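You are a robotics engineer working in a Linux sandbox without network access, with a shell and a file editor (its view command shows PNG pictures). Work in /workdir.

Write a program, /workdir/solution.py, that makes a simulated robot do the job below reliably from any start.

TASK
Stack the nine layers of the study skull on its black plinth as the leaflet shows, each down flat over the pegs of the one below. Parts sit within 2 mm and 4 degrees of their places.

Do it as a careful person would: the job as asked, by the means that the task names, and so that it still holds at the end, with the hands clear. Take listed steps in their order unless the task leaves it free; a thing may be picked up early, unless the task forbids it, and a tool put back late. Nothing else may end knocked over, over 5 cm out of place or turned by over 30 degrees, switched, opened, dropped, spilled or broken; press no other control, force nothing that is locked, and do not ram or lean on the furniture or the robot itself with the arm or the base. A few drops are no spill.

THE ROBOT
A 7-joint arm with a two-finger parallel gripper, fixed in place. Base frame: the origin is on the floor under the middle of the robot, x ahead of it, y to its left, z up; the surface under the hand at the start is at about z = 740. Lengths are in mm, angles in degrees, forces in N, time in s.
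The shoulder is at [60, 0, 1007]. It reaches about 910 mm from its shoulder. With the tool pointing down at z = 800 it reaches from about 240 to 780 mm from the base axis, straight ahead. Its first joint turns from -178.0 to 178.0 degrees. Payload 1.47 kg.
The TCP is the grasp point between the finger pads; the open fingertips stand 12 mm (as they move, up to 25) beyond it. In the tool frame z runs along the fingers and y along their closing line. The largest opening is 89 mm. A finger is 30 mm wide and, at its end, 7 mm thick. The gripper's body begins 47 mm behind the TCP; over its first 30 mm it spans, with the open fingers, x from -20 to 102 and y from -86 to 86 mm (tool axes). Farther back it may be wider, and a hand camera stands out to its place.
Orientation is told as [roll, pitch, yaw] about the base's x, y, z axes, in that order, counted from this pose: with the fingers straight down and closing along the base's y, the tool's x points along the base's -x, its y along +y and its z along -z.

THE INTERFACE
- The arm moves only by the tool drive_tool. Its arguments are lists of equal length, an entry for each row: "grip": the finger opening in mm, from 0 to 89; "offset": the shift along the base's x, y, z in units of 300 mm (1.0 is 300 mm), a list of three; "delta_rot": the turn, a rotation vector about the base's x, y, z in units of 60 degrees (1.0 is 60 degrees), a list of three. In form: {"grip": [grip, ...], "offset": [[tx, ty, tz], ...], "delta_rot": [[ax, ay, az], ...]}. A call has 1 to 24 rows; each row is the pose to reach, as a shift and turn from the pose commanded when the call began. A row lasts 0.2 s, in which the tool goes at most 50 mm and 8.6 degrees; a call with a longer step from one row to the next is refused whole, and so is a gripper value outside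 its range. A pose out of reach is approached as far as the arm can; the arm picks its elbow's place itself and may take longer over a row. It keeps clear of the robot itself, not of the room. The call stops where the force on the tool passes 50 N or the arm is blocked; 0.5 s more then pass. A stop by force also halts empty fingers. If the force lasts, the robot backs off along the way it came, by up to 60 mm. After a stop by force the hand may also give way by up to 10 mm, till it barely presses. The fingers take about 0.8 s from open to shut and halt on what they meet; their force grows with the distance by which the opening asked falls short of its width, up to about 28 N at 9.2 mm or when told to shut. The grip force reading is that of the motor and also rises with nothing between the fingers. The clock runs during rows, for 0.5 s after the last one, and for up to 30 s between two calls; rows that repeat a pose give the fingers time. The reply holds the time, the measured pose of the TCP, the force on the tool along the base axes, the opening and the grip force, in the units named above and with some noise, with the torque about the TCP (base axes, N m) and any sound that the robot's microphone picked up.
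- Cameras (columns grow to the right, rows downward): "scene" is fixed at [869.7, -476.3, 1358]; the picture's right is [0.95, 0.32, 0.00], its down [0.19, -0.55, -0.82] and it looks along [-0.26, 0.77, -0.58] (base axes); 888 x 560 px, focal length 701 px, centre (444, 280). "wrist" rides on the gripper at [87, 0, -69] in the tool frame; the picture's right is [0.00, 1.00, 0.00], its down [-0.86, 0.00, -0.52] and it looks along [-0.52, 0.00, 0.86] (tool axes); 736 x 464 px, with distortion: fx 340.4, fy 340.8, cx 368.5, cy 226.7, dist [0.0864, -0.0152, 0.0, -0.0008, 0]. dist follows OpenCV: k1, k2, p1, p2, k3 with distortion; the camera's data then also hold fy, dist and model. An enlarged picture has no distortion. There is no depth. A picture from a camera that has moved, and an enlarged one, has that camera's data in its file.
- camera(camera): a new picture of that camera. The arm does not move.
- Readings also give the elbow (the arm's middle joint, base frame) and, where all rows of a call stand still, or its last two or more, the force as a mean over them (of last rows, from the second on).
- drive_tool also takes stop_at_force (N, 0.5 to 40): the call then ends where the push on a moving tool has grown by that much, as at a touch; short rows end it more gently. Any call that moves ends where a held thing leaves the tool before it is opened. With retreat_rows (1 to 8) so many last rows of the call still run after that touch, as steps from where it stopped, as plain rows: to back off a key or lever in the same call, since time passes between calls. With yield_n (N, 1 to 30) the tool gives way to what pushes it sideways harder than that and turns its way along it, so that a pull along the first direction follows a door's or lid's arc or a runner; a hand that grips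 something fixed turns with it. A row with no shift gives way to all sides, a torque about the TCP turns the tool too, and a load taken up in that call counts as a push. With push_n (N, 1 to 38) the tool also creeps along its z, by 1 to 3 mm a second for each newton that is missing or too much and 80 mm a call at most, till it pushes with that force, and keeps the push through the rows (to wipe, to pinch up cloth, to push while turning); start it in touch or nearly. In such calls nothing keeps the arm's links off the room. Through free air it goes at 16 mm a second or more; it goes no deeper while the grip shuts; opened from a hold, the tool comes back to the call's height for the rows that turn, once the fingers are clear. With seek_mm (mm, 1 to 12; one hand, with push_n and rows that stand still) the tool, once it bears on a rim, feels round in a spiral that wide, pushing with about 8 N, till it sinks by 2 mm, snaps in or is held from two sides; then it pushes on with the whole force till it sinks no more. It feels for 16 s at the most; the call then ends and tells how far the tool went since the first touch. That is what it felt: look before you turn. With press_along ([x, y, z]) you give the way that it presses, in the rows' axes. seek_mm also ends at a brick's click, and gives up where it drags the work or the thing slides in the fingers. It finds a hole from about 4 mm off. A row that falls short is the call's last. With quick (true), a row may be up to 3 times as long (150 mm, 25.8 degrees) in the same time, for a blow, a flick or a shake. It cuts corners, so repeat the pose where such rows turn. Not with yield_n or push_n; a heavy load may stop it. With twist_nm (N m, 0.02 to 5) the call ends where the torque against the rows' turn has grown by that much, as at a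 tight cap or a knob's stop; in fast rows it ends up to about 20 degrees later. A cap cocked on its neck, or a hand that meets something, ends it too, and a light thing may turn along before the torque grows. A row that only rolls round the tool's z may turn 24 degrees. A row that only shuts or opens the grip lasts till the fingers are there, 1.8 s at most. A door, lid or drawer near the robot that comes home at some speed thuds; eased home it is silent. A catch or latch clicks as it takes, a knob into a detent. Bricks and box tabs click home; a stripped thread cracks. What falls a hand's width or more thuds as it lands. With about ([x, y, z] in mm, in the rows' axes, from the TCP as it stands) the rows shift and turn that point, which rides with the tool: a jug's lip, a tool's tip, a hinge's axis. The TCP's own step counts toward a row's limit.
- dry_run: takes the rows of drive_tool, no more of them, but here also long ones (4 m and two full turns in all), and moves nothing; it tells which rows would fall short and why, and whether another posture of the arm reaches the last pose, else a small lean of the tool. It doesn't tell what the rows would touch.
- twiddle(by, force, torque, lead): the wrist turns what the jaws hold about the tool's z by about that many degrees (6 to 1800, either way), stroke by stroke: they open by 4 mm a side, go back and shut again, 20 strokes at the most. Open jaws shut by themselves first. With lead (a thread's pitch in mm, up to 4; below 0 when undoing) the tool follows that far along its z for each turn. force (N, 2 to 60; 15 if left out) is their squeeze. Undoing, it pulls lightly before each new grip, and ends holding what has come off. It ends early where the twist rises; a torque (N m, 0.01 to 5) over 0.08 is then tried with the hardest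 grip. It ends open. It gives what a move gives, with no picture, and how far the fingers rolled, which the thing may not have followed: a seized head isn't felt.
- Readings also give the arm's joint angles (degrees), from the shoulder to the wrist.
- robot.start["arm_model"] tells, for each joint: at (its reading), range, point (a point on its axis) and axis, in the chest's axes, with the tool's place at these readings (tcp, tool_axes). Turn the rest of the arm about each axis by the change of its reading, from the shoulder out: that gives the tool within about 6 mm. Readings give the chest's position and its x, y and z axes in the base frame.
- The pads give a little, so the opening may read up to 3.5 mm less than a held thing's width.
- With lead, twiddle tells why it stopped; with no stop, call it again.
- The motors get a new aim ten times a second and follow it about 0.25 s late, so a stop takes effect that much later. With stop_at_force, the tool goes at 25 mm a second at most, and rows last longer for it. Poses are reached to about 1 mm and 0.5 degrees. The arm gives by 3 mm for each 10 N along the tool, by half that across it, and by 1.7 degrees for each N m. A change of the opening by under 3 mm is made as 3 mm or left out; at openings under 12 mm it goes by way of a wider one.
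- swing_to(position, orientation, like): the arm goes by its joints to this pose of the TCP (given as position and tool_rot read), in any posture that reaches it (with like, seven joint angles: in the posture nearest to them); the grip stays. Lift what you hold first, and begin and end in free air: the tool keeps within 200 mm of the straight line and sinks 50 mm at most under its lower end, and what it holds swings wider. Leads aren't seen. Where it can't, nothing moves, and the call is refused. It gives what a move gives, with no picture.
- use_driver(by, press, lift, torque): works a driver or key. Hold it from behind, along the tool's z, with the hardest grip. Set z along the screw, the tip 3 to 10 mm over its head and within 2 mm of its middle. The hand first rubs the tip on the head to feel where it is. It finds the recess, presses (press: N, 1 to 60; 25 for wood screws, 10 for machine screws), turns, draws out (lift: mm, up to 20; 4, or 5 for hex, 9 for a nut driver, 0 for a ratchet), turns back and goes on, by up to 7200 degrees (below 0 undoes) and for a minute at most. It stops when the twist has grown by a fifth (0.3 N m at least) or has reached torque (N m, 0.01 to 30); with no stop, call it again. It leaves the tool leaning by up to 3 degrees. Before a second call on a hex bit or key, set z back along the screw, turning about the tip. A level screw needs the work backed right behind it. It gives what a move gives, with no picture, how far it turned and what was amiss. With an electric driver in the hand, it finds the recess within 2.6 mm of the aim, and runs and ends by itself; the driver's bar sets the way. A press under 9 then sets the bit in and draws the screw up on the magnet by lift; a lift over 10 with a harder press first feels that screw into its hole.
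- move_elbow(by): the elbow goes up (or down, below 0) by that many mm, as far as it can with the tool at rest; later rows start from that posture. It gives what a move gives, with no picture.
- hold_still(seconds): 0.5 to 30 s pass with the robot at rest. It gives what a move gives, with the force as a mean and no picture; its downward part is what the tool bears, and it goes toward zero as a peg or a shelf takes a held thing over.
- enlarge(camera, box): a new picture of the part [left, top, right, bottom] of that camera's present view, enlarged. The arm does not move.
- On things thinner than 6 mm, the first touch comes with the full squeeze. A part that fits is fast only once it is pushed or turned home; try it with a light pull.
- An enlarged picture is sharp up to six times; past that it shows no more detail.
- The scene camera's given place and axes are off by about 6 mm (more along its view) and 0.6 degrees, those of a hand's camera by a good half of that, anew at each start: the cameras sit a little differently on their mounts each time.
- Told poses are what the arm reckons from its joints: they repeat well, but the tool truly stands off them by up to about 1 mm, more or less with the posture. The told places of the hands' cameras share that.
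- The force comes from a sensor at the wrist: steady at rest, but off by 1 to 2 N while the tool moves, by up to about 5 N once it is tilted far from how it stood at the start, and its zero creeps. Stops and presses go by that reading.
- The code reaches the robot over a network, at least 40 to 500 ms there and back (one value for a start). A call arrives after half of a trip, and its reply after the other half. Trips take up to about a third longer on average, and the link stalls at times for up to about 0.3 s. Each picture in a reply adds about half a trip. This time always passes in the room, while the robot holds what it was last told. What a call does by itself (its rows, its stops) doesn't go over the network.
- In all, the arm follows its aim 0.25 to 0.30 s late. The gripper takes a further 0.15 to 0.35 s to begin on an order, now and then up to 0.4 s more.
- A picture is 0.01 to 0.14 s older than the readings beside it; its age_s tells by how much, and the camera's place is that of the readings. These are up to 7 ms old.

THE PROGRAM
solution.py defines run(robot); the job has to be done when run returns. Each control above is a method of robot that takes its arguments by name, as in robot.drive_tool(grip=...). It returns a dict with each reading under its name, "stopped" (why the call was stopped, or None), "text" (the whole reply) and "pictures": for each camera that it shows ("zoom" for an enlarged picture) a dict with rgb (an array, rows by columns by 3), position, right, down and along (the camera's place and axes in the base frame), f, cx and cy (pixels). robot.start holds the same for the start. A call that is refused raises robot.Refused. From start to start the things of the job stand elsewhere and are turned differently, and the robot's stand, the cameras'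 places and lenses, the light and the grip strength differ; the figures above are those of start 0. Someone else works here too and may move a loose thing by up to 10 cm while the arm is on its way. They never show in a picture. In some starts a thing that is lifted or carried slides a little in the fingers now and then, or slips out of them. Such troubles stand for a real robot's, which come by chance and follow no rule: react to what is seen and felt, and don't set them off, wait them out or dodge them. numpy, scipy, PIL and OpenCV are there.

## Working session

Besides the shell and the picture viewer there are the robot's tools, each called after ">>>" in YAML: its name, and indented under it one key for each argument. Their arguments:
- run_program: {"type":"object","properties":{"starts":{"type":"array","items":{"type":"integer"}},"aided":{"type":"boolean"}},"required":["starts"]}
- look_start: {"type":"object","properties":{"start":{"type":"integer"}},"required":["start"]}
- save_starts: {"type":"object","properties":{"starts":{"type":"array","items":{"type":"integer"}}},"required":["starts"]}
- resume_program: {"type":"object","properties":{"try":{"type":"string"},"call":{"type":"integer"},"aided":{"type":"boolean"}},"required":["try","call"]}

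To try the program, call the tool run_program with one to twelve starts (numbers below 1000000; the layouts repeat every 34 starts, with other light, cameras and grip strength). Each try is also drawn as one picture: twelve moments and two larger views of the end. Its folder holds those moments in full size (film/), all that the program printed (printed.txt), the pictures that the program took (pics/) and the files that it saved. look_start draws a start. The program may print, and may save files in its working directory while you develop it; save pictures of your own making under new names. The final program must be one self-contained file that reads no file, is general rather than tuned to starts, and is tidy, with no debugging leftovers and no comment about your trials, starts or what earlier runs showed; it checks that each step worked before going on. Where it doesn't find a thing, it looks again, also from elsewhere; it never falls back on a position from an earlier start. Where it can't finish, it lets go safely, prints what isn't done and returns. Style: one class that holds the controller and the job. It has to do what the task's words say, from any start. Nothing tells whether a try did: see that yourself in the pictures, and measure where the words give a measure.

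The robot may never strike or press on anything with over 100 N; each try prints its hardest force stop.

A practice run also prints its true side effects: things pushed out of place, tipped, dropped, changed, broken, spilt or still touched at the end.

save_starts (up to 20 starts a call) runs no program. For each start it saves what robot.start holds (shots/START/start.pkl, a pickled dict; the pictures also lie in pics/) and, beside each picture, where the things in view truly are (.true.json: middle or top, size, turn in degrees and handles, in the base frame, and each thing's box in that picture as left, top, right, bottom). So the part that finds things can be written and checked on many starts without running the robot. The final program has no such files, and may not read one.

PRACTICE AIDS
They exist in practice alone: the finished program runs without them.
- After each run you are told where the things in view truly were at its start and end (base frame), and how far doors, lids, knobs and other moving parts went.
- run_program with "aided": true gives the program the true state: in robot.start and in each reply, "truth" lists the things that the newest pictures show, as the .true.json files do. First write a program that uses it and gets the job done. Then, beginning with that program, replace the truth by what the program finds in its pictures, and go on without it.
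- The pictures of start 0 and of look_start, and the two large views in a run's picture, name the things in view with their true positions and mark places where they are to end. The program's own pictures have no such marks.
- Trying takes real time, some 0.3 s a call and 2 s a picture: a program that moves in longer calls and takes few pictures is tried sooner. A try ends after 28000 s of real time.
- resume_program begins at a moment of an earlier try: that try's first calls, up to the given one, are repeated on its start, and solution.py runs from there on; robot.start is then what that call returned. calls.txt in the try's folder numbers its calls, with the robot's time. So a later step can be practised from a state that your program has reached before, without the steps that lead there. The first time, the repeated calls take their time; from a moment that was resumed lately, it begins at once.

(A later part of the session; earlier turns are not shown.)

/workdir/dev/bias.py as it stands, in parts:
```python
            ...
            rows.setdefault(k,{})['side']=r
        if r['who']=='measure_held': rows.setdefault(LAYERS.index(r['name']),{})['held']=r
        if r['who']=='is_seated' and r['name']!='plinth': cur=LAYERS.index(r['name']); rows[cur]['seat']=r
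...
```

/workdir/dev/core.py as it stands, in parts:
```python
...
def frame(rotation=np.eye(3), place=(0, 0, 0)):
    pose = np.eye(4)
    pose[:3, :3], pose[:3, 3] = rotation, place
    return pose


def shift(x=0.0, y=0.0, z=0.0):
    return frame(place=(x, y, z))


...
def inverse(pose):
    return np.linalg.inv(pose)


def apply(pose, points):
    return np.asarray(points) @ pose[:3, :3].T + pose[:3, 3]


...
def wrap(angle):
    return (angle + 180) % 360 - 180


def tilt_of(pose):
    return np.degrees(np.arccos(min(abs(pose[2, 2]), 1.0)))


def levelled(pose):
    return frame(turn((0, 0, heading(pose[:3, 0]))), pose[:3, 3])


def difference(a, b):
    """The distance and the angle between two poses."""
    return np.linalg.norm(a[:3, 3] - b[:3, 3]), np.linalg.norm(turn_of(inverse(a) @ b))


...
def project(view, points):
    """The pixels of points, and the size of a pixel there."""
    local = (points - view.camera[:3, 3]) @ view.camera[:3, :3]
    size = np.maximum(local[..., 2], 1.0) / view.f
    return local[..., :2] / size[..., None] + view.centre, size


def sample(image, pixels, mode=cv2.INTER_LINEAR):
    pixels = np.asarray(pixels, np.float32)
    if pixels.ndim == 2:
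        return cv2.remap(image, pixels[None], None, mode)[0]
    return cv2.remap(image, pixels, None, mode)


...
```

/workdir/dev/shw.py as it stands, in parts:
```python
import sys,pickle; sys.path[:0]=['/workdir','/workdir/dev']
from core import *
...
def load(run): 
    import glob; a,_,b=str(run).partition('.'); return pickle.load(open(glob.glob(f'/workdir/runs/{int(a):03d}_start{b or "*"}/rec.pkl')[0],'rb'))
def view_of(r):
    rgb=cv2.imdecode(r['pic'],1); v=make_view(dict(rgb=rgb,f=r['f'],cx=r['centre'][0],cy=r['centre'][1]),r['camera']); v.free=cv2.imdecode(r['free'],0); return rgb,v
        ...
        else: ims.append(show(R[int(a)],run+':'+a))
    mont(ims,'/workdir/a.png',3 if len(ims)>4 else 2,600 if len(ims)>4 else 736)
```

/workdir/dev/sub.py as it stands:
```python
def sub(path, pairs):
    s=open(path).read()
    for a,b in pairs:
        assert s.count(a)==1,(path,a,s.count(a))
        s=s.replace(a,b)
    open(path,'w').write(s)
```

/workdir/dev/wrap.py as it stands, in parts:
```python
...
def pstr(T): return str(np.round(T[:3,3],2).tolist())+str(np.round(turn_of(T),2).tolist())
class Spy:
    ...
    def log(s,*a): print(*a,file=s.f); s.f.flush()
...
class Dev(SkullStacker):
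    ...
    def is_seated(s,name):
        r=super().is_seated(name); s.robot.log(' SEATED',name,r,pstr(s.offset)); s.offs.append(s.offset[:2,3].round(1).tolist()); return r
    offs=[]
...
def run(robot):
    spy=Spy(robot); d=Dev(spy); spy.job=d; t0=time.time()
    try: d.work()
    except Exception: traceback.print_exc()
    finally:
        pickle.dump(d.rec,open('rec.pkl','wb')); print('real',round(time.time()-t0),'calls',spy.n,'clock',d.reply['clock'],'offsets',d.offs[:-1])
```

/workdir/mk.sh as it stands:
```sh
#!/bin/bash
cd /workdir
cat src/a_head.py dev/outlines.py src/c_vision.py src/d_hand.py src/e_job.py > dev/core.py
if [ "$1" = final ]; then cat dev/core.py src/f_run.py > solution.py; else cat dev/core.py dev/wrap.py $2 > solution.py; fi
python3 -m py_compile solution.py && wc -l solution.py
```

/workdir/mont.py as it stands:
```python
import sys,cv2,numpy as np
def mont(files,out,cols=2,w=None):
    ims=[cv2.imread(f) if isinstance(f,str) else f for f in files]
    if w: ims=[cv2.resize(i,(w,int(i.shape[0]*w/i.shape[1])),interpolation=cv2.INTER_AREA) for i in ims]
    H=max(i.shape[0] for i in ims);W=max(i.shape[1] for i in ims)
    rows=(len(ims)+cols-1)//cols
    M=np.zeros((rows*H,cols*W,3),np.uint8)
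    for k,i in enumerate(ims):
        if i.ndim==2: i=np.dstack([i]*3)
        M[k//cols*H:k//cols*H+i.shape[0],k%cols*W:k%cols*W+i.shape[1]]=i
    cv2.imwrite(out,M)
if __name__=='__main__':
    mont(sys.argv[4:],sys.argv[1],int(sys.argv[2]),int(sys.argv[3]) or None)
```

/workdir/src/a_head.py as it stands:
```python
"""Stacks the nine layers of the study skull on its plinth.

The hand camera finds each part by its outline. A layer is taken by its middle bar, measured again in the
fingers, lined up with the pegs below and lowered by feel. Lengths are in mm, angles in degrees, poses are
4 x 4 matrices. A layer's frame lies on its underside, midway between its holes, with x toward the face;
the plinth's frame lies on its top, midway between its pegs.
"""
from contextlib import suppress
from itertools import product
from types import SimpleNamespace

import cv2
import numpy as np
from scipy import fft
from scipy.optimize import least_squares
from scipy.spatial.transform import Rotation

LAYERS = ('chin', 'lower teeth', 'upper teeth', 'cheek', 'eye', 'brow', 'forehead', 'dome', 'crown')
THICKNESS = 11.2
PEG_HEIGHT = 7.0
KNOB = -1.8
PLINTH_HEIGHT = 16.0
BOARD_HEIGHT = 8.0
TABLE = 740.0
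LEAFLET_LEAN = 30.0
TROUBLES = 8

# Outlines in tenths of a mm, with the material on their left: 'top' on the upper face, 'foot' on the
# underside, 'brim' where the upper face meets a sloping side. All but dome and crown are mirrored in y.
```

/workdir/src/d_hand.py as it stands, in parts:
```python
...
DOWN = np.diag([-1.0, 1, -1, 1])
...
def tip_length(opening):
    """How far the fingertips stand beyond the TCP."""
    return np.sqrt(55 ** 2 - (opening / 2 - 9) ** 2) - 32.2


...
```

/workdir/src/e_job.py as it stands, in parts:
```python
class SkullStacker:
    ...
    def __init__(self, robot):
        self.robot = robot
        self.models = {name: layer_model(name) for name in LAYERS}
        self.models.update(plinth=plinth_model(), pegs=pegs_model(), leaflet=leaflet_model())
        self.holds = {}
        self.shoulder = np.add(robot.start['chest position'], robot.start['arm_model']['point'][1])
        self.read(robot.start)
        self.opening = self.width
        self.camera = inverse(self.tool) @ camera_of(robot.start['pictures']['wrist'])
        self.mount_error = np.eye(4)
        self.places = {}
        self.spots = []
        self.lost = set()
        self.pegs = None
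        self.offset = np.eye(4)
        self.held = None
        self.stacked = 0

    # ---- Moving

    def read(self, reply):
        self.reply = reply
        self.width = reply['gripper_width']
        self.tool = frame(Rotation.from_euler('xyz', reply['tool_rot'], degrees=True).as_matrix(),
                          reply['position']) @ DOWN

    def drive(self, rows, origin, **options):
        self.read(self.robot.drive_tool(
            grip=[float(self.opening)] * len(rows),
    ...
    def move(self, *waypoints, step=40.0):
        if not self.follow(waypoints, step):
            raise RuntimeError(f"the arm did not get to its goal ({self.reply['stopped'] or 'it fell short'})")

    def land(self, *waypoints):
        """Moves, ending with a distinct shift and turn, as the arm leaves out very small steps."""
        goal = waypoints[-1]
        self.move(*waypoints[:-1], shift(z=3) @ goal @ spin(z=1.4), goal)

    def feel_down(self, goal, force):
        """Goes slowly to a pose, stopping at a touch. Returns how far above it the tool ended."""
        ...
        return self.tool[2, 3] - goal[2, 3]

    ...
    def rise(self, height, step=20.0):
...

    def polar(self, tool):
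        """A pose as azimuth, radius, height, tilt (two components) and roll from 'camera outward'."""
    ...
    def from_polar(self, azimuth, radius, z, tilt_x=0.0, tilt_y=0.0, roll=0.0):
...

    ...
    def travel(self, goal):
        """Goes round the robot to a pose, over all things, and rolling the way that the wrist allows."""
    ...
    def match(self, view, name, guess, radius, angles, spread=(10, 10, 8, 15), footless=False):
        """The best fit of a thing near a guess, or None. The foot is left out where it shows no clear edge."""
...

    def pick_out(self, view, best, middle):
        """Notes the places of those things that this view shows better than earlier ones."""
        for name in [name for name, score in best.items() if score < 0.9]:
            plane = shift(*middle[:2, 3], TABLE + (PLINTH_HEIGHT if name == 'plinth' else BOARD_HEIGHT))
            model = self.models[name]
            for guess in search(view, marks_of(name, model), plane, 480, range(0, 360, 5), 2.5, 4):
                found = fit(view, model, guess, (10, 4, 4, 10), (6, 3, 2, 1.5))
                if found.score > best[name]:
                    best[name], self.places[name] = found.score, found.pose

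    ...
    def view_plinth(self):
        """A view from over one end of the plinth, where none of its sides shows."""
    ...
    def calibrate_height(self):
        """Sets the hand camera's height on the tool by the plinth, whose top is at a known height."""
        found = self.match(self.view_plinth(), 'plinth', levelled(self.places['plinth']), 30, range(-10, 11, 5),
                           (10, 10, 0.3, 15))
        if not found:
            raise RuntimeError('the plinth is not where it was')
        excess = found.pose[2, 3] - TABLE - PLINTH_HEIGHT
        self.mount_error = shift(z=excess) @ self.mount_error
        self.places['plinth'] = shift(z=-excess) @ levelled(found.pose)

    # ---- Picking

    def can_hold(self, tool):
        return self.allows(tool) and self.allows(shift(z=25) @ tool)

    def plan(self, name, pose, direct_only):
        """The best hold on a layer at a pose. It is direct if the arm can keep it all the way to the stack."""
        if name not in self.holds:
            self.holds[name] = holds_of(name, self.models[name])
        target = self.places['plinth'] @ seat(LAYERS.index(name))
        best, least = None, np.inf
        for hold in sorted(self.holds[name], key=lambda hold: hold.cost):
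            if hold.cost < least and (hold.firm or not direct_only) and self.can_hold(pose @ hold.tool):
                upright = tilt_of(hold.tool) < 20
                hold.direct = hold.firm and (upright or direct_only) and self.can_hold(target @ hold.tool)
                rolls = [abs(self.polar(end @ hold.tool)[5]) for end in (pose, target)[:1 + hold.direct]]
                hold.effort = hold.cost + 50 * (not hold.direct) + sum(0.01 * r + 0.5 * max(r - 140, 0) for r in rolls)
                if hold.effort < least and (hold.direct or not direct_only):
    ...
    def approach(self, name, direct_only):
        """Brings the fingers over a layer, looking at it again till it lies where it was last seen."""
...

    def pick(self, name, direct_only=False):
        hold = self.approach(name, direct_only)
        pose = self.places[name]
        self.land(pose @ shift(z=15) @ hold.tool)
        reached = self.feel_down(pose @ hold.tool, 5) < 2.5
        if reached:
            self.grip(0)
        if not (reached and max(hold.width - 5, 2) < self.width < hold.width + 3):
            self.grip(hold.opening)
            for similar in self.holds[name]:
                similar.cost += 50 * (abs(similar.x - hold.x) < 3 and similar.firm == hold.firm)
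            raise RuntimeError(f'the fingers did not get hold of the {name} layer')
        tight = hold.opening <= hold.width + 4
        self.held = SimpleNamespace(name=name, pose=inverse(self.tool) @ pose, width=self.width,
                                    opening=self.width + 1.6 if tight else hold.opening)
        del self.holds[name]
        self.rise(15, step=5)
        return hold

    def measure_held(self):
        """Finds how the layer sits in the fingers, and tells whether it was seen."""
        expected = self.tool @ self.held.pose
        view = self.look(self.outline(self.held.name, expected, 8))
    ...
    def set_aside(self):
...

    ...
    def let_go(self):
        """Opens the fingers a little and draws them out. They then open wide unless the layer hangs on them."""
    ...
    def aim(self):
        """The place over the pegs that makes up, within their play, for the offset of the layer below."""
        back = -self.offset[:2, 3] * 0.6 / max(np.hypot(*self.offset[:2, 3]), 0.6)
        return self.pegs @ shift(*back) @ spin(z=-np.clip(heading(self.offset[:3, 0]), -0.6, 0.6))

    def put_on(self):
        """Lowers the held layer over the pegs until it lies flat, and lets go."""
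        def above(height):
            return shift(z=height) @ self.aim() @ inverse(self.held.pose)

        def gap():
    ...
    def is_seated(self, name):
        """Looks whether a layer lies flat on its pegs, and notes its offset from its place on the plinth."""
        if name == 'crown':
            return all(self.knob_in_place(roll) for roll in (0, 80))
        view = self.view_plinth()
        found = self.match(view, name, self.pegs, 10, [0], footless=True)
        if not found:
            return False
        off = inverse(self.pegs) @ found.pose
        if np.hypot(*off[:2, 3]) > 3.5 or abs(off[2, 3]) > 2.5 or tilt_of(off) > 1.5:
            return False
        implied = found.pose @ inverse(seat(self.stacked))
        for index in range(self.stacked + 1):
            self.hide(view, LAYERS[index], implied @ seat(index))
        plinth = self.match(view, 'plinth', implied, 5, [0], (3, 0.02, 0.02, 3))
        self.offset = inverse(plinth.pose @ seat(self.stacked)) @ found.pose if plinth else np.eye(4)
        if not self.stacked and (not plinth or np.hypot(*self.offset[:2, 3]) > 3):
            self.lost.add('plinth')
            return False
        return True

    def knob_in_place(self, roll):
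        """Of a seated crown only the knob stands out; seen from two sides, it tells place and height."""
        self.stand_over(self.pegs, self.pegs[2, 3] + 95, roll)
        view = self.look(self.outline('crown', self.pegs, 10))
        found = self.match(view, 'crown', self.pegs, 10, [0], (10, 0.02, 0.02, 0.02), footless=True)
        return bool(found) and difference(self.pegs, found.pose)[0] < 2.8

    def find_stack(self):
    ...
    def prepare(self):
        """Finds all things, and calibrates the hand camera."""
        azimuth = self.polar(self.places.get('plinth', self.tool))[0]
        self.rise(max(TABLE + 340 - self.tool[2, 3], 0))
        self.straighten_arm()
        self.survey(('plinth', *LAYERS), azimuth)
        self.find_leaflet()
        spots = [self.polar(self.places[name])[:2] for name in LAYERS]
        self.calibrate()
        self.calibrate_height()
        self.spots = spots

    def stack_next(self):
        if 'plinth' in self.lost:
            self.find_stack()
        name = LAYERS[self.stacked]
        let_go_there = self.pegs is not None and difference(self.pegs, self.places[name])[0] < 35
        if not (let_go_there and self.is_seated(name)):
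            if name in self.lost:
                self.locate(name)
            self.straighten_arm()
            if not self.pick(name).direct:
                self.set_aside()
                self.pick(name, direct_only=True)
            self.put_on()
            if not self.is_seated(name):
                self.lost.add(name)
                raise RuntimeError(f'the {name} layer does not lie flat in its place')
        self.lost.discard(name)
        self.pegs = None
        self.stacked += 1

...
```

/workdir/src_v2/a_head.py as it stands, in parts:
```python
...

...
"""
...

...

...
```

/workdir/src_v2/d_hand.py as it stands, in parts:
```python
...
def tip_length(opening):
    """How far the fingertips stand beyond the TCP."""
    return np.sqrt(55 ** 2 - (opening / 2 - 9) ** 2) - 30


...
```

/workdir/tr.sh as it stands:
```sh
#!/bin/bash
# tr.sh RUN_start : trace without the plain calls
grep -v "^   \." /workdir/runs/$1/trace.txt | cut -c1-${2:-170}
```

```bash
cd /workdir && for s in 1 12 22 26 24; do echo start $s; grep -A8 "^MOUNT" runs/017_start$s/trace.txt | tail -8 | cut -c1-250; grep excess runs/017_start$s/printed.txt; done; python3 - <<'EOF'
import pickle,glob
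for s in (0,1,12,22,26,24,21,19):
    f=glob.glob(f'/workdir/shots/{s}/start.pkl')
    if f:
        d=pickle.load(open(f[0],'rb')); print(s,d['chest position'],d['position'],d['gripper_width'],d['arm_model']['tcp'])
EOF
```

```text
start 1
   . 31 drive 9 82.3 [549.1, 214.6, 798.9] [0.1, 0.0, -156.4] F [-0.1, 0.1, -0.4] w 17.6 ff 0.0 q [21, 25, 3, 113, -2, 42, 2]  mean force: [-0.07, 0.11, -0.19]
   . 32 drive 4 83.7 [550.0, 214.8, 783.2] [0.1, 0.0, -156.1] F [0.0, 0.3, -0.1] w 17.6 ff 0.1 q [21, 27, 3, 113, -2, 40, 1]  mean force: [-0.06, 0.27, -0.18]
   . 33 drive 15 85.8 [549.9, 214.6, 778.2] [0.0, 0.0, -156.1] F [-0.1, 0.2, -0.1] w 17.6 ff 0.1 q [21, 28, 3, 113, -2, 39, 1] stopped in row 7: the force on the tool changed by as much as was asked; the commanded pose now lies on the row's line, as 
 feel_down left 9.4 xy [ 0.49 -0.06]
   . 34 drive 4 87.3 [549.4, 214.5, 802.8] [0.1, 0.0, -156.1] F [-0.1, 0.4, -0.5] w 17.6 ff 0.0 q [21, 25, 3, 113, -2, 42, 1]  mean force: [-0.14, 0.24, -0.26]
PICK chin
   . 35 drive 22 92.3 [655.3, 88.6, 823.3] [1.3, 0.1, 64.9] F [-0.1, 0.4, 0.0] w 86.4 ff 0.1 q [26, 37, -23, 92, 17, 56, 113]  
   . 36 drive 7 94.3 [667.6, 67.3, 806.8] [1.7, 0.8, 45.0] F [0.0, 0.2, -0.3] w 86.4 ff 0.0 q [26, 42, -26, 88, 21, 57, 129]  mean force: [-0.11, 0.06, -0.21]
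excess -2.89 touch -0.6 [-0.1, 0.2, -0.1] r 534
start 12
   . 34 drive 14 91.7 [432.2, -221.5, 798.2] [0.1, -0.1, 149.2] F [0.3, -0.2, -0.1] w 18.0 ff 0.0 q [-31, 10, 1, 136, 0, 34, 0]  mean force: [0.4, -0.39, -0.15]
   . 35 drive 4 93.2 [431.3, -221.3, 784.4] [0.0, 0.2, 149.2] F [0.5, -0.5, -0.2] w 18.0 ff 0.1 q [-31, 12, 1, 137, 0, 31, 0]  mean force: [0.42, -0.61, -0.2]
   . 36 drive 16 94.8 [431.6, -221.6, 781.2] [0.0, 0.1, 149.2] F [0.2, -0.5, -0.1] w 18.0 ff 0.1 q [-31, 12, 0, 137, 0, 31, 0] stopped in row 5: the force on the tool changed by as much as was asked; the commanded pose now lies on the row's line, as 
 feel_down left 12.4 xy [-0.02 -0.12]
   . 37 drive 4 96.2 [431.2, -221.2, 805.8] [0.0, 0.2, 149.2] F [0.3, -0.1, -0.3] w 18.0 ff 0.0 q [-31, 9, 0, 136, 0, 35, 0]  mean force: [0.02, -0.13, -0.05]
PICK chin
   . 38 drive 16 100.1 [373.9, -397.6, 809.1] [0.0, -0.3, 177.8] F [0.2, -0.3, -0.2] w 86.1 ff 0.1 q [-48, 20, -4, 119, 2, 41, -51]  mean force: [0.1, -0.25, -0.14]
 M 6 sight chin sup 0.98 sc 0.98 vs guess [6.64, 6.73, 0.74][0.07, 0.41, 0.68] z 748.21 tilt 0.22
excess -3.81 touch 2.4 [0.2, -0.5, -0.1] r 433
start 22
   . 29 drive 9 77.8 [468.0, -218.6, 798.6] [-0.2, 0.2, 151.9] F [-0.1, 0.1, 0.1] w 18.4 ff 0.1 q [-56, 16, 28, 130, -13, 36, 9]  mean force: [-0.27, 0.17, 0.31]
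   . 30 drive 4 79.3 [468.8, -218.0, 784.0] [0.1, 0.0, 152.1] F [-0.3, 0.2, 0.3] w 18.4 ff 0.0 q [-55, 18, 27, 130, -15, 35, 10]  mean force: [-0.3, 0.0, 0.26]
   . 31 drive 15 80.8 [469.3, -218.1, 781.2] [0.0, 0.0, 152.1] F [-0.4, 0.0, 0.6] w 18.4 ff 0.1 q [-55, 19, 27, 130, -15, 34, 11] stopped in row 5: the force on the tool changed by as much as was asked; the commanded pose now lies on the row's line, 
 feel_down left 12.4 xy [ 0.67 -0.02]
   . 32 drive 4 82.3 [468.7, -218.2, 806.3] [0.1, 0.1, 152.1] F [-0.5, -0.1, 0.2] w 18.4 ff 0.0 q [-56, 15, 28, 129, -12, 38, 8]  mean force: [-0.26, 0.2, 0.6]
   . 33 drive 14 85.8 [439.8, -202.0, 1080.0] [-0.1, 0.0, 152.1] F [-0.4, 0.0, 0.5] w 18.4 ff 0.0 q [-56, -11, 25, 109, 5, 81, -4]  mean force: [-0.26, -0.1, 0.49]
   . 34 swing 0 87.3 [439.7, -201.9, 1080.3] [-0.1, 0.0, 152.0] F [-0.1, -0.1, 0.5] w 18.4 ff 0.0 q [-30, -10, 2, 109, 0, 81, 0]  
PICK chin
excess -2.2 touch 2.4 [-0.4, 0.0, 0.6] r 463
start 26
   . 25 drive 10 68.1 [601.4, -149.7, 798.9] [0.0, 0.0, 164.5] F [-0.3, 0.1, 0.2] w 17.9 ff 0.0 q [-2, 31, -15, 106, 10, 45, -7]  mean force: [-0.21, 0.01, 0.31]
   . 26 drive 4 69.6 [599.9, -150.1, 783.7] [0.0, -0.1, 164.6] F [0.1, 0.2, 0.2] w 17.9 ff 0.1 q [-2, 32, -14, 106, 11, 43, -8]  mean force: [0.02, 0.1, 0.26]
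   . 27 drive 15 71.3 [600.2, -150.2, 780.7] [0.0, -0.1, 164.6] F [0.1, 0.1, 0.7] w 17.9 ff 0.0 q [-3, 32, -14, 106, 11, 43, -8] stopped in row 5: the force on the tool changed by as much as was asked; the commanded pose now lies on the row's line, a
 feel_down left 11.9 xy [-0.24 -0.12]
   . 28 drive 4 72.8 [600.2, -150.4, 805.5] [0.0, -0.1, 164.6] F [0.0, 0.0, 0.2] w 17.9 ff 0.0 q [-2, 30, -15, 106, 10, 46, -7]  mean force: [-0.17, 0.18, 0.59]
PICK chin
   . 29 drive 16 76.7 [378.8, -312.9, 810.7] [0.0, 0.0, 179.7] F [0.2, -0.1, 0.1] w 86.2 ff 0.1 q [-22, 11, -22, 133, 7, 37, -49]  mean force: [0.18, 0.07, 0.18]
 M 6 sight chin sup 1.00 sc 1.00 vs guess [1.31, -2.7, -0.98][0.21, 0.41, 0.41] z 748.36 tilt 0.05
excess -0.26 touch 1.9 [0.1, 0.1, 0.7] r 561
start 24
   . 21 drive 9 51.2 [671.9, 303.7, 799.0] [0.3, -0.1, -153.7] F [0.3, 0.2, 0.2] w 18.0 ff 0.1 q [26, 54, 1, 64, -2, 62, 1]  mean force: [0.14, 0.09, 0.39]
   . 22 drive 4 52.6 [672.3, 303.4, 783.1] [0.0, 0.0, -153.8] F [0.3, 0.0, 0.0] w 18.0 ff 0.1 q [26, 55, 2, 64, -1, 61, 1]  mean force: [0.37, 0.06, 0.14]
   . 23 drive 14 54.0 [672.1, 303.5, 781.3] [0.0, 0.0, -153.8] F [0.1, 0.1, 1.3] w 18.0 ff 0.0 q [26, 56, 2, 64, -1, 60, 1] stopped in row 4: the force on the tool changed by as much as was asked; the commanded pose now lies on the row's line, as far
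 feel_down left 12.5 xy [-0.06  0.16]
   . 24 drive 4 55.3 [672.5, 303.0, 806.2] [0.0, 0.0, -153.8] F [0.1, -0.2, 0.0] w 18.0 ff 0.1 q [25, 54, 2, 63, -1, 63, 1]  mean force: [0.04, -0.3, 0.04]
PICK chin
   . 25 drive 22 60.4 [645.3, 60.4, 814.2] [0.0, -0.1, -52.5] F [0.1, 0.0, 0.1] w 85.5 ff 0.1 q [-10, 34, 19, 98, -14, 50, -113]  
   . 26 drive 6 62.1 [638.1, 38.6, 814.6] [-0.2, -0.1, -43.4] F [0.3, 0.0, 0.2] w 85.5 ff 0.1 q [-14, 33, 21, 100, -15, 50, -123]  mean force: [0.33, -0.07, 0.19]
excess 2.82 touch 2.5 [0.1, 0.1, 1.3] r 683
0 [0.1, 0.1, 1007.0] [489.1, 214.6, 980.2] 88.8 [489.0, 214.7, -26.9]
1 [-0.0, 0.2, 1007.1] [455.1, -83.7, 1008.5] 88.8 [455.2, -83.9, 1.5]
12 [0.0, 0.0, 1007.1] [457.0, -74.6, 1035.0] 88.7 [457.0, -74.8, 28.1]
22 [0.1, -0.1, 1007.2] [246.4, -317.3, 1081.3] 88.8 [246.6, -317.3, 74.5]
26 [0.0, -0.2, 1007.1] [462.4, -5.5, 986.0] 88.9 [462.3, -5.7, -21.1]
24 [0.1, -0.1, 1007.0] [215.3, 399.5, 1046.6] 88.8 [215.2, 399.6, 39.7]
21 [-0.1, -0.2, 1006.9] [258.2, 261.1, 1053.5] 88.8 [258.2, 261.1, 46.5]
19 [0.1, 0.2, 1007.1] [298.6, 282.0, 979.8] 89.0 [298.6, 282.1, -27.4]
```

```bash
cd /workdir && cat > dev/t_f.py <<'EOF'
import sys,glob; sys.path[:0]=['/workdir','/workdir/dev']
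from shw import *
ims=[]
for run in ('17.1','17.12','17.22','17.0'):
    R=load(run); r=[r for r in R if r['who']=='measure_held' and r['name']=='eye'][0]
    rgb,v=view_of(r)
    # warp to a common virtual camera in the tool's frame
    cam=r['tool']@frame(np.array([[0,1,0],[-.857,0,-.515],[-.515,0,.857]]).T,(87,0,-69))
    w=r['width']/2
    u,t=np.meshgrid(np.arange(-35,35,.1),np.arange(35,-45,-.1))
    pts=apply(r['tool'],np.dstack([np.full_like(u,15),u,t]))
    im=sample(rgb,project(v,pts)[0])[...,::-1].copy(); im=(255*(im/255.)**.6).astype(np.uint8)
    for z in range(-40,35,5): cv2.line(im,(0,int((35-z)*10)),(700,int((35-z)*10)),(0,0,255),1) if z in (20,25) else None; cv2.putText(im,str(z),(2,int((35-z)*10)),0,.5,(255,0,0),1)
    cv2.putText(im,run+' w %.1f'%r['width'],(60,30),0,.8,(255,0,255),2); ims.append(im)
cv2.imwrite('/workdir/a.png',cv2.resize(np.hstack(ims),None,fx=.65,fy=.65,interpolation=cv2.INTER_AREA))
EOF
python3 dev/t_f.py && echo ok; python3 -c "
import json,glob
for s in (1,12):
    d=json.load(open(sorted(glob.glob(f'/workdir/shots/{s}/**/*scene*.true.json',recursive=True))[0]))
    print([ (x['name'],x.get('foot_top_z')) for x in (d['things'] if isinstance(d,dict) else d)])"
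```

```text
ok
[('skull plinth', [740.0, 763.0]), ('chin layer', [748.0, 766.0]), ('lower teeth layer', [748.0, 766.0]), ('upper teeth layer', [748.0, 766.0]), ('cheek layer', [748.0, 766.0]), ('eye layer', [748.0, 766.0]), ('brow layer', [748.0, 766.0]), ('forehead layer', [748.0, 766.0]), ('dome layer', [748.0, 764.0]), ('crown layer', [748.0, 777.0])]
[('skull plinth', [740.0, 763.0]), ('chin layer', [748.0, 766.0]), ('lower teeth layer', [748.0, 766.0]), ('upper teeth layer', [748.0, 766.0]), ('cheek layer', [748.0, 766.0]), ('eye layer', [748.0, 766.0]), ('brow layer', [748.0, 766.0]), ('forehead layer', [738.0, 770.0]), ('dome layer', [748.0, 764.0]), ('crown layer', [740.0, 769.0]), ('skull board', [740.0, 748.0]), ('skull leaflet', [740.0, 1005.0])]
```

View /workdir/a.png

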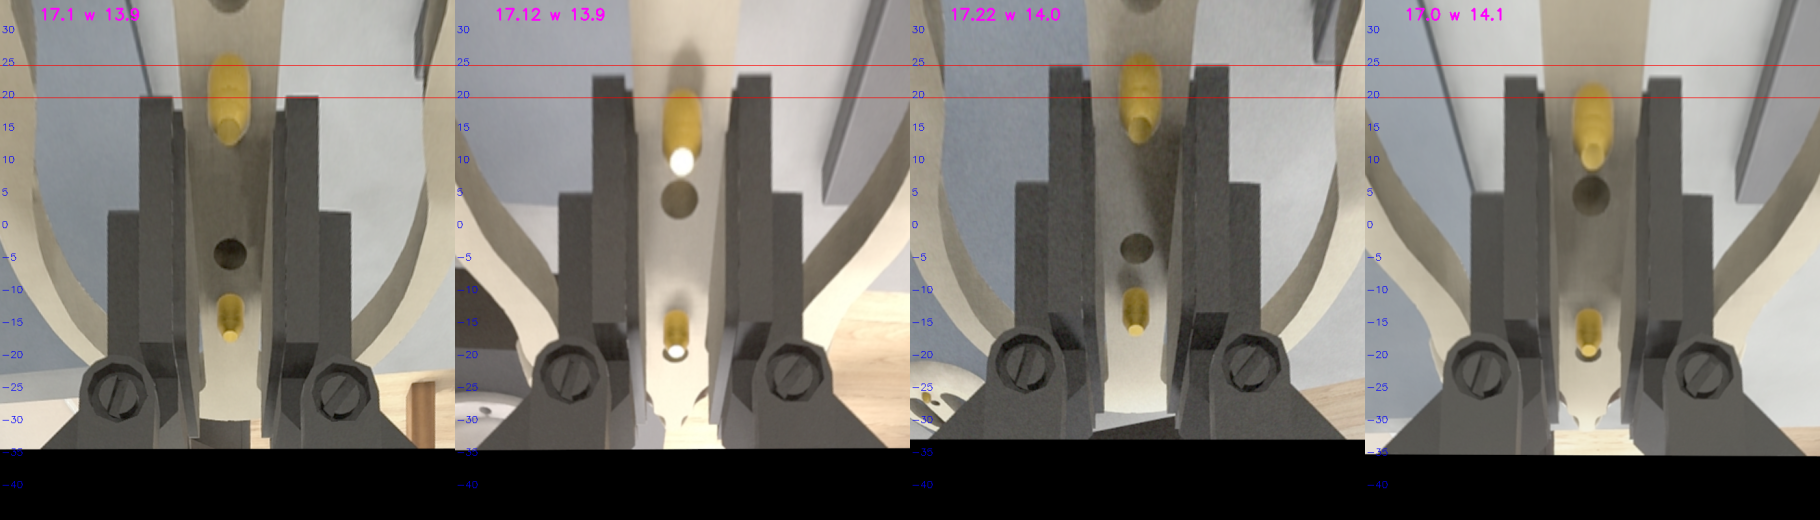

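```bash
cd /workdir && cat runs/017_start22/printed.txt | cut -c1-250; grep -B3 -A6 "left the tool\|leaves" runs/017_start22/trace.txt | cut -c1-420 | head -40; cat dev/sub.py
```

```text
excess -2.2 touch 2.4 [-0.4, 0.0, 0.6] r 463
Trouble: the upper teeth layer has slipped out of the fingers.
Trouble: the arm did not get to its goal (stopped in row 2: the held thing left the tool; the commanded pose is now the measured one).
Trouble: the brow layer has slipped out of the fingers.
All nine layers are stacked.
real 589 calls 266 clock 561.9 offsets [[0.3, -0.3], [0.3, 0.4], [-0.5, -0.8], [0.0, -0.6], [0.5, -0.3], [0.4, -1.0], [0.5, -0.2], [1.7, -0.0]]
   . 93 drive 15 209.3 [589.1, -537.3, 777.3] [0.1, 15.8, -176.1] F [-0.5, 0.5, 0.6] w 18.1 ff 0.1 q [-53, 69, 11, 45, 2, 57, -55]  mean force: [-0.33, 0.37, 0.53]
 feel_down left -0.34 xy [0.02 0.57]
   . 94 drive 1 210.7 [589.1, -537.3, 777.3] [0.1, 15.8, -176.1] F [-0.2, 0.3, 0.6] w 14.0 ff 28.1 q [-53, 69, 11, 45, 2, 57, -55]  mean force: [-0.33, 0.38, 0.59]
   . 95 drive 6 212.1 [589.4, -537.7, 793.6] [0.1, 15.8, -176.1] F [-0.4, -0.1, 1.4] w 0.0 ff 22.2 q [-54, 67, 11, 45, 3, 59, -55] stopped in row 6: the held thing left the tool; the commanded pose is now the measured one mean force: [-0.73, 0.07, 1.29] stopped in row 6: the held thing left the tool; the commanded pose is now the measured one
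TROUBLE
   . 96 drive 6 213.0 [589.3, -537.3, 803.6] [0.0, 15.8, -176.1] F [-0.9, 0.0, 0.6] w 0.0 ff 22.9 q [-53, 67, 11, 44, 3, 60, -55] stopped in row 2: the held thing left the tool; the commanded pose is now the measured one stopped in row 2: the held thing left the tool; the commanded pose is now the measured one
TROUBLE
   . 97 drive 6 214.9 [589.3, -537.5, 828.9] [0.1, 15.8, -176.1] F [-0.5, 0.3, 0.3] w 0.0 ff 22.7 q [-53, 65, 11, 43, 3, 63, -54]  mean force: [-0.54, 0.31, 0.37]
LOCATE upper teeth
   . 98 drive 16 219.8 [554.4, -501.0, 888.8] [-0.2, -0.1, 134.7] F [-0.2, 0.1, 0.3] w 88.8 ff 0.1 q [-45, 59, -2, 40, 2, 81, -1]  mean force: [-0.22, 0.07, 0.46]
 M 23 locate upper teeth sup 0.92 sc 0.80 vs guess [0.95, 0.47, 3.37][-0.29, -0.05, -176.23] z 747.37 tilt 0.19
 M 24 locate upper teeth sup 0.92 sc 0.80 vs guess [0.95, 0.47, -8.62][-0.3, -0.06, -176.23] z 747.38 tilt 0.20
--
 feel_down left -0.15 xy [ 0.3  -0.14]
   . 187 drive 1 407.3 [419.5, -549.9, 773.8] [0.1, -0.1, 3.8] F [0.2, 0.0, 0.7] w 14.0 ff 28.1 q [-34, 56, -36, 74, 34, 60, 102]  mean force: [-0.15, -0.01, 0.63]
   . 188 drive 6 409.1 [419.5, -549.7, 788.5] [0.1, -0.1, 3.8] F [-0.2, 0.0, -0.5] w 14.0 ff 28.1 q [-33, 55, -36, 74, 34, 62, 102]  mean force: [-0.25, -0.04, -0.25]
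   . 189 drive 22 411.8 [518.7, -385.7, 856.5] [0.0, 0.0, 65.7] F [-0.8, -0.4, 0.7] w 0.0 ff 23.1 q [-17, 34, -28, 92, 19, 58, 63] stopped in row 11: the held thing left the tool; the commanded pose is now the measured one stopped in row 11: the held thing left the tool; the commanded pose is now the measured one
TROUBLE
   . 190 drive 6 413.7 [518.7, -385.7, 881.1] [0.0, -0.1, 65.6] F [-0.1, 0.1, 0.2] w 0.0 ff 22.7 q [-17, 33, -29, 91, 18, 61, 64]  mean force: [-0.23, 0.07, 0.37]
LOCATE brow
   . 191 drive 16 418.6 [518.5, -385.9, 922.3] [0.1, 0.2, 139.8] F [-0.3, -0.4, 0.2] w 88.8 ff 0.0 q [-26, 28, -17, 88, 9, 65, -5]  mean force: [-0.14, -0.29, 0.26]
 M 46 locate brow sup 0.93 sc 0.93 vs guess [-15.04, -33.99, 3.59][0.16, 0.27, -126.49] z 747.59 tilt 0.25
 M 47 locate brow sup 0.93 sc 0.93 vs guess [-15.04, -33.99, -8.39][0.18, 0.26, -126.49] z 747.61 tilt 0.25
def sub(path, pairs):
    s=open(path).read()
    for a,b in pairs:
        assert s.count(a)==1,(path,a,s.count(a))
        s=s.replace(a,b)
    open(path,'w').write(s)
```

```bash
cd /workdir && for s in 0 1 19 21 24 26; do echo "== $s"; cut -c1-200 runs/017_start$s/printed.txt; done; ./tr.sh 017_start21 | grep -B6 -A12 TROUBLE | head -120
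```

```text
== 0
excess -4.65 touch 2.4 [-0.2, -0.2, 0.1] r 696
Trouble: the crown layer has slipped out of the fingers.
Trouble: the crown layer has slipped out of the fingers.
All nine layers are stacked.
real 477 calls 222 clock 441.8 offsets [[-0.6, -0.2], [0.3, -0.5], [0.7, 0.6], [0.9, -0.2], [1.4, -0.1], [1.3, 0.3], [1.3, 0.9], [1.5, 0.1]]
== 1
excess -2.89 touch -0.6 [-0.1, 0.2, -0.1] r 534
All nine layers are stacked.
real 498 calls 219 clock 447.2 offsets [[0.2, -0.4], [-0.6, 0.2], [0.1, 0.0], [-0.9, -0.1], [-0.3, 0.3], [0.4, -1.3], [-1.3, -0.7], [-0.1, -1.0]]
== 19
All nine layers are stacked.
real 573 calls 223 clock 522.8 offsets [[-0.7, 0.4], [0.4, 0.2], [-0.6, 0.2], [-0.4, -0.0], [0.6, -0.1], [0.4, -0.1], [-0.7, -0.2], [-0.4, -0.1]]
== 21
excess -1.51 touch 2.5 [0.2, -0.1, 0.0] r 568
Trouble: the fingers did not get hold of the upper teeth layer.
Trouble: the brow layer has slipped out of the fingers.
Trouble: the brow layer has slipped out of the fingers.
All nine layers are stacked.
real 600 calls 250 clock 524.3 offsets [[0.3, -0.4], [-0.2, -0.5], [0.9, -0.4], [0.7, 0.2], [-0.0, -0.6], [0.1, -1.2], [-0.4, -0.7], [1.4, -1.4]]
== 24
excess 2.82 touch 2.5 [0.1, 0.1, 1.3] r 683
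All nine layers are stacked.
real 455 calls 209 clock 396.9 offsets [[-0.7, 0.3], [-0.9, 0.1], [0.1, 0.0], [0.3, -0.3], [-0.5, -0.1], [-0.4, 0.2], [-1.1, 0.3], [-1.8, -0.1]]
== 26
excess -0.26 touch 1.9 [0.1, 0.1, 0.7] r 561
All nine layers are stacked.
real 460 calls 197 clock 402.1 offsets [[-0.7, -0.2], [-0.6, 0.6], [-1.1, 0.4], [-1.4, 0.5], [-2.0, 0.6], [-2.0, 1.6], [-2.4, 1.8], [-2.9, 1.1]]
 M 17 is_seated plinth sup 0.98 sc 0.85 vs guess [0.15, 0.55, 0.0][0.0, 0.0, 0.14] z 755.65 tilt 0.15
 SEATED lower teeth True [-0.16, -0.53, -0.0][-0.0, -0.0, -0.14]
PICK upper teeth
 M 18 sight upper teeth sup 0.95 sc 0.70 vs guess [4.28, -5.33, 3.46][-0.3, -0.23, 0.31] z 747.86 tilt 0.16
 HOLD x -30 pitch 30 open 18 cost 74.8 firm False direct False r/roll [816.  -4.]
 feel_down left 2.74 xy [-0.34 -0.3 ]
TROUBLE
PICK upper teeth
 M 19 sight upper teeth sup 0.96 sc 0.59 vs guess [-0.11, 0.05, 0.12][0.09, 0.08, -0.09] z 747.97 tilt 0.04
 HOLD x 8 pitch 30 open 18 cost 76.6 firm False direct False r/roll [826.  -6.]
 feel_down left 2.36 xy [0.14 0.05]
SET ASIDE
 feel_down left 12.08 xy [0.2 0.1]
   T moved upper teeth [613.0, 88.0, 757.0] 159.0 -> [613.0, 90.0, 757.0] 159.0 0
PICK upper teeth
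 M 20 sight upper teeth sup 0.96 sc 0.82 vs guess [1.59, -0.61, -0.18][0.21, -0.13, -0.24] z 747.91 tilt 0.11
 HOLD x -14 pitch 0 open 20 cost 0.9 firm True direct True r/roll [556.  61.]
 feel_down left 0.35 xy [0.25 0.47]
 M 21 measure_held upper teeth sup 0.77 sc 0.49 vs guess [0.54, -0.23, 0.14][-0.13, -0.01, 0.19] z 839.45 tilt 0.19
--
 M 37 is_seated plinth sup 0.98 sc 0.54 vs guess [0.01, 0.57, 0.0][0.0, -0.0, -0.28] z 755.70 tilt 0.14
 SEATED eye True [-0.0, -0.57, -0.0][-0.0, 0.0, 0.28]
PICK brow
 M 38 sight brow sup 0.96 sc 0.80 vs guess [1.2, 6.22, 1.52][0.04, -1.51, -0.27] z 747.99 tilt 0.05
 HOLD x 0 pitch 0 open 24 cost 0.0 firm True direct True r/roll [685. -46.]
 feel_down left -0.26 xy [ 0.07 -0.44]
TROUBLE
LOCATE brow
 M 39 locate brow sup 0.94 sc 0.94 vs guess [19.92, -8.34, 8.83][-6.04, -2.15, 46.16] z 752.83 tilt 6.24
 M 40 locate brow sup 0.94 sc 0.94 vs guess [19.92, -8.33, -3.15][-6.04, -2.16, 46.16] z 752.85 tilt 6.24
 M 41 locate brow sup 0.94 sc 0.94 vs guess [19.93, -8.33, -15.12][-6.04, -2.18, 46.16] z 752.88 tilt 6.25
 M 42 locate brow NONE
 M 43 locate brow NONE
 M 44 locate brow NONE
 M 45 locate brow NONE
 M 46 locate brow NONE
 located [526.43, 401.59, 752.85][-6.04, -2.16, 46.16]
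PICK brow
 M 47 sight brow sup 0.98 sc 0.82 vs guess [-0.25, -0.03, -0.24][0.26, -0.24, -0.0] z 752.62 tilt 5.98
 HOLD x 0 pitch 0 open 24 cost 0.0 firm True direct True r/roll [615.   5.]
 feel_down left -0.64 xy [ 0.04 -0.  ]
 M 48 measure_held brow sup 0.67 sc 0.39 vs guess [-0.06, -0.24, -0.21][0.06, 0.13, 0.28] z 872.37 tilt 0.19
 M 49 measure_stack eye sup 0.95 sc 0.95 vs guess [-0.49, -1.58, -0.51][0.06, -0.03, 0.36] z 800.39 tilt 0.07
TROUBLE
LOCATE brow
 M 50 locate brow sup 0.90 sc 0.90 vs guess [-37.24, 38.24, 8.29][-5.35, -2.24, 44.32] z 752.29 tilt 5.66
 M 51 locate brow sup 0.90 sc 0.90 vs guess [-37.2, 38.23, -3.65][-5.38, -2.27, 44.31] z 752.35 tilt 5.69
 M 52 locate brow sup 0.90 sc 0.90 vs guess [-37.16, 38.23, -15.56][-5.42, -2.3, 44.3] z 752.44 tilt 5.74
 M 53 locate brow sup 0.90 sc 0.90 vs guess [-37.14, 38.23, -27.51][-5.45, -2.32, 44.3] z 752.49 tilt 5.78
 M 54 locate brow NONE
 M 55 locate brow NONE
 M 56 locate brow NONE
 M 57 locate brow NONE
 located [516.83, 396.53, 752.49][-5.45, -2.32, 44.3]
PICK brow
 M 58 sight brow sup 0.98 sc 0.81 vs guess [-0.31, 0.17, -0.23][0.06, 0.02, 0.04] z 752.24 tilt 5.72
```

```bash
cd /workdir && cp -r src src_v3 && cat > /tmp/e1.py <<'EOF'
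import sys; sys.path.insert(0,'/workdir/dev')
from sub import sub
sub('src/d_hand.py',[("** 2) - 32.2","** 2) - 30")])
sub('src/a_head.py',[("TROUBLES = 8\n","TROUBLES = 8\nUPRIGHT = (5, 0.02, 0.02, 3)\n")])
sub('src/e_job.py',[
("""        self.read(robot.start)
        self.opening""","""        self.tip_error = np.eye(4)
        self.read(robot.start)
        self.opening"""),
("""        self.offset = np.eye(4)
        self.held = None
        self.stacked = 0
""","""        self.offset = np.eye(4)
        self.trim = np.zeros(3)
        self.held = None
        self.stacked = 0
        self.nudges = dict.fromkeys(LAYERS, 3)
"""),
("""                          reply['position']) @ DOWN

    def drive(self, rows, origin, **options):
""","""                          reply['position']) @ DOWN @ self.tip_error

    def drive(self, rows, origin, **options):
        origin, *rows = np.array([origin, *rows]) @ inverse(self.tip_error)
"""),
("""        self.places['plinth'] = shift(z=-excess) @ levelled(found.pose)
""","""        self.places['plinth'] = shift(z=-excess) @ levelled(found.pose)

    def calibrate_tips(self):
        \"\"\"Finds how far the fingertips truly stand out, by touching the plinth's top beside its pegs.\"\"\"
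        spots = sorted((self.polar(self.places['plinth'] @ shift(x))[:3] for x in (-52, 52)), key=lambda spot: spot[1])
        self.opening = 18
        for spot, roll in product(spots, (0, 90, -90)):
            tool = self.from_polar(*spot, roll=roll) @ shift(z=-tip_length(self.opening))
            if self.can_hold(tool):
                self.travel(shift(z=8) @ tool)
                early = self.feel_down(shift(z=-8) @ tool, 3) - 8
                self.rise(20)
                if abs(early) > 6:
                    raise RuntimeError('the fingers did not touch the plinth where it was seen')
                self.tip_error = shift(z=early)
                self.camera = inverse(self.tip_error) @ self.camera
                self.read(self.reply)
                return
"""),
("""    def pick(self, name, direct_only=False):
        hold = self.approach(name, direct_only)
        pose = self.places[name]
        self.land(""","""    def grasp(self, name, hold):
        pose = self.places[name]
        self.land("""),
("""        del self.holds[name]
        self.rise(15, step=5)
""","""        del self.holds[name]

    def pick(self, name, direct_only=False):
        hold = self.approach(name, direct_only)
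        self.grasp(name, hold)
        self.rise(15, step=5)
"""),
("""        back = -self.offset[:2, 3] * 0.6 / max(np.hypot(*self.offset[:2, 3]), 0.6)
""","""        back = -self.offset[:2, 3] * 0.8 / max(np.hypot(*self.offset[:2, 3]), 0.8)
"""),
("""self.aim() @ inverse(self.held.pose)
""","""self.aim() @ inverse(self.held.pose) @ shift(*self.trim)
"""),
("""        if name == 'crown':
            return all(self.knob_in_place(roll) for roll in (0, 80))
        view = self.view_plinth()
        found = self.match(view, name, self.pegs, 10, [0], footless=True)
        if not found:
            return False
        off = inverse(self.pegs) @ found.pose
        if np.hypot(*off[:2, 3]) > 3.5 or abs(off[2, 3]) > 2.5 or tilt_of(off) > 1.5:
            return False
        implied""","""        if name == 'crown' and not all(map(self.knob_in_place, (0, 80))):
            return False
        view = self.view_plinth()
        found = self.match(view, name, self.pegs, 10, [0], UPRIGHT, footless=True)
        free = found if name == 'crown' else self.match(view, name, self.pegs, 10, [0], footless=True)
        if not (found and free):
            return False
        off = inverse(self.pegs) @ free.pose
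        if np.hypot(*off[:2, 3]) > 3.5 or abs(off[2, 3]) > 2.5 or tilt_of(off) > 1.5:
            return False
        implied"""),
("implied, 5, [0], (3, 0.02, 0.02, 3))","implied, 5, [0], UPRIGHT)"),
("""self.pegs, 10, [0], (10, 0.02, 0.02, 0.02), footless=True)
        return bool(found) and difference(self.pegs, found.pose)[0] < 2.8
""","""self.pegs, 10, [0], UPRIGHT, footless=True)
        return bool(found) and difference(self.pegs, found.pose)[0] < 2.8

    def confirm_seat(self, name):
        if not self.is_seated(name):
            self.lost.add(name)
            raise RuntimeError(f'the {name} layer does not lie flat in its place')

    def is_centred(self):
        distance, angle = difference(np.eye(4), self.offset)
        return distance < 1.2 and angle < 2

    def nudge(self, name):
        \"\"\"Takes the uppermost layer again and slides it, within the play of the pegs, over the plinth's middle.\"\"\"
        self.places[name] = self.pegs
        hold = self.plan(name, self.pegs, True)
        if not hold:
            return
        self.opening = hold.opening
        self.travel(shift(z=30) @ self.pegs @ hold.tool)
        self.grasp(name, hold)
        if name != 'crown':
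            self.measure_held()
        goal = self.pegs @ inverse(self.offset) @ inverse(self.held.pose)
        self.move(shift(z=self.tool[2, 3] - goal[2, 3]) @ goal)
        self.pegs[:2, 3] = (self.tool @ self.held.pose)[:2, 3]
        self.let_go()
"""),
("""        self.calibrate_height()
        self.spots""","""        self.calibrate_height()
        self.calibrate_tips()
        self.spots"""),
("""            if not self.pick(name).direct:
                self.set_aside()
                self.pick(name, direct_only=True)
            self.put_on()
            if not self.is_seated(name):
                self.lost.add(name)
                raise RuntimeError(f'the {name} layer does not lie flat in its place')
""","""            hold = self.pick(name)
            if not hold.direct:
                self.set_aside()
                hold = self.pick(name, direct_only=True)
            self.put_on()
            self.confirm_seat(name)
            self.trim -= 0.3 * np.clip(self.offset[:3, 3], -1.5, 1.5) @ hold.tool[:3, :3]
        while self.nudges[name] and not self.is_centred():
            self.nudges[name] -= 1
            self.nudge(name)
            self.confirm_seat(name)
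"""),
])
sub('dev/wrap.py',[
("    def pick_out(","""    def calibrate_tips(s):
        super().calibrate_tips(); s.robot.log('TIPS',s.tip_error[2,3].round(2)); print('tips',s.tip_error[2,3].round(2))
    def nudge(s,name):
        s.robot.log('NUDGE',name); s.offs.append('N'); p=s.pegs.copy(); super().nudge(name); s.robot.log(' nudged by',pstr(inverse(p)@s.pegs))
    def pick_out("""),
("pstr(s.offset)); s.offs","pstr(s.offset),'trim',s.trim.round(2)); s.offs"),
("d.offs[:-1])","str(d.offs).replace(', ',','))"),
])
EOF
python3 /tmp/e1.py && ./mk.sh
```

```text
1204 solution.py
```

```bash
cd /workdir && sed -i 's/self.feel_down(shift(z=-8) @ tool, 3) - 8/self.feel_down(shift(z=-8) @ tool, 4) - 8/' src/e_job.py && ./mk.sh && nproc
```

```text
1204 solution.py
2
```

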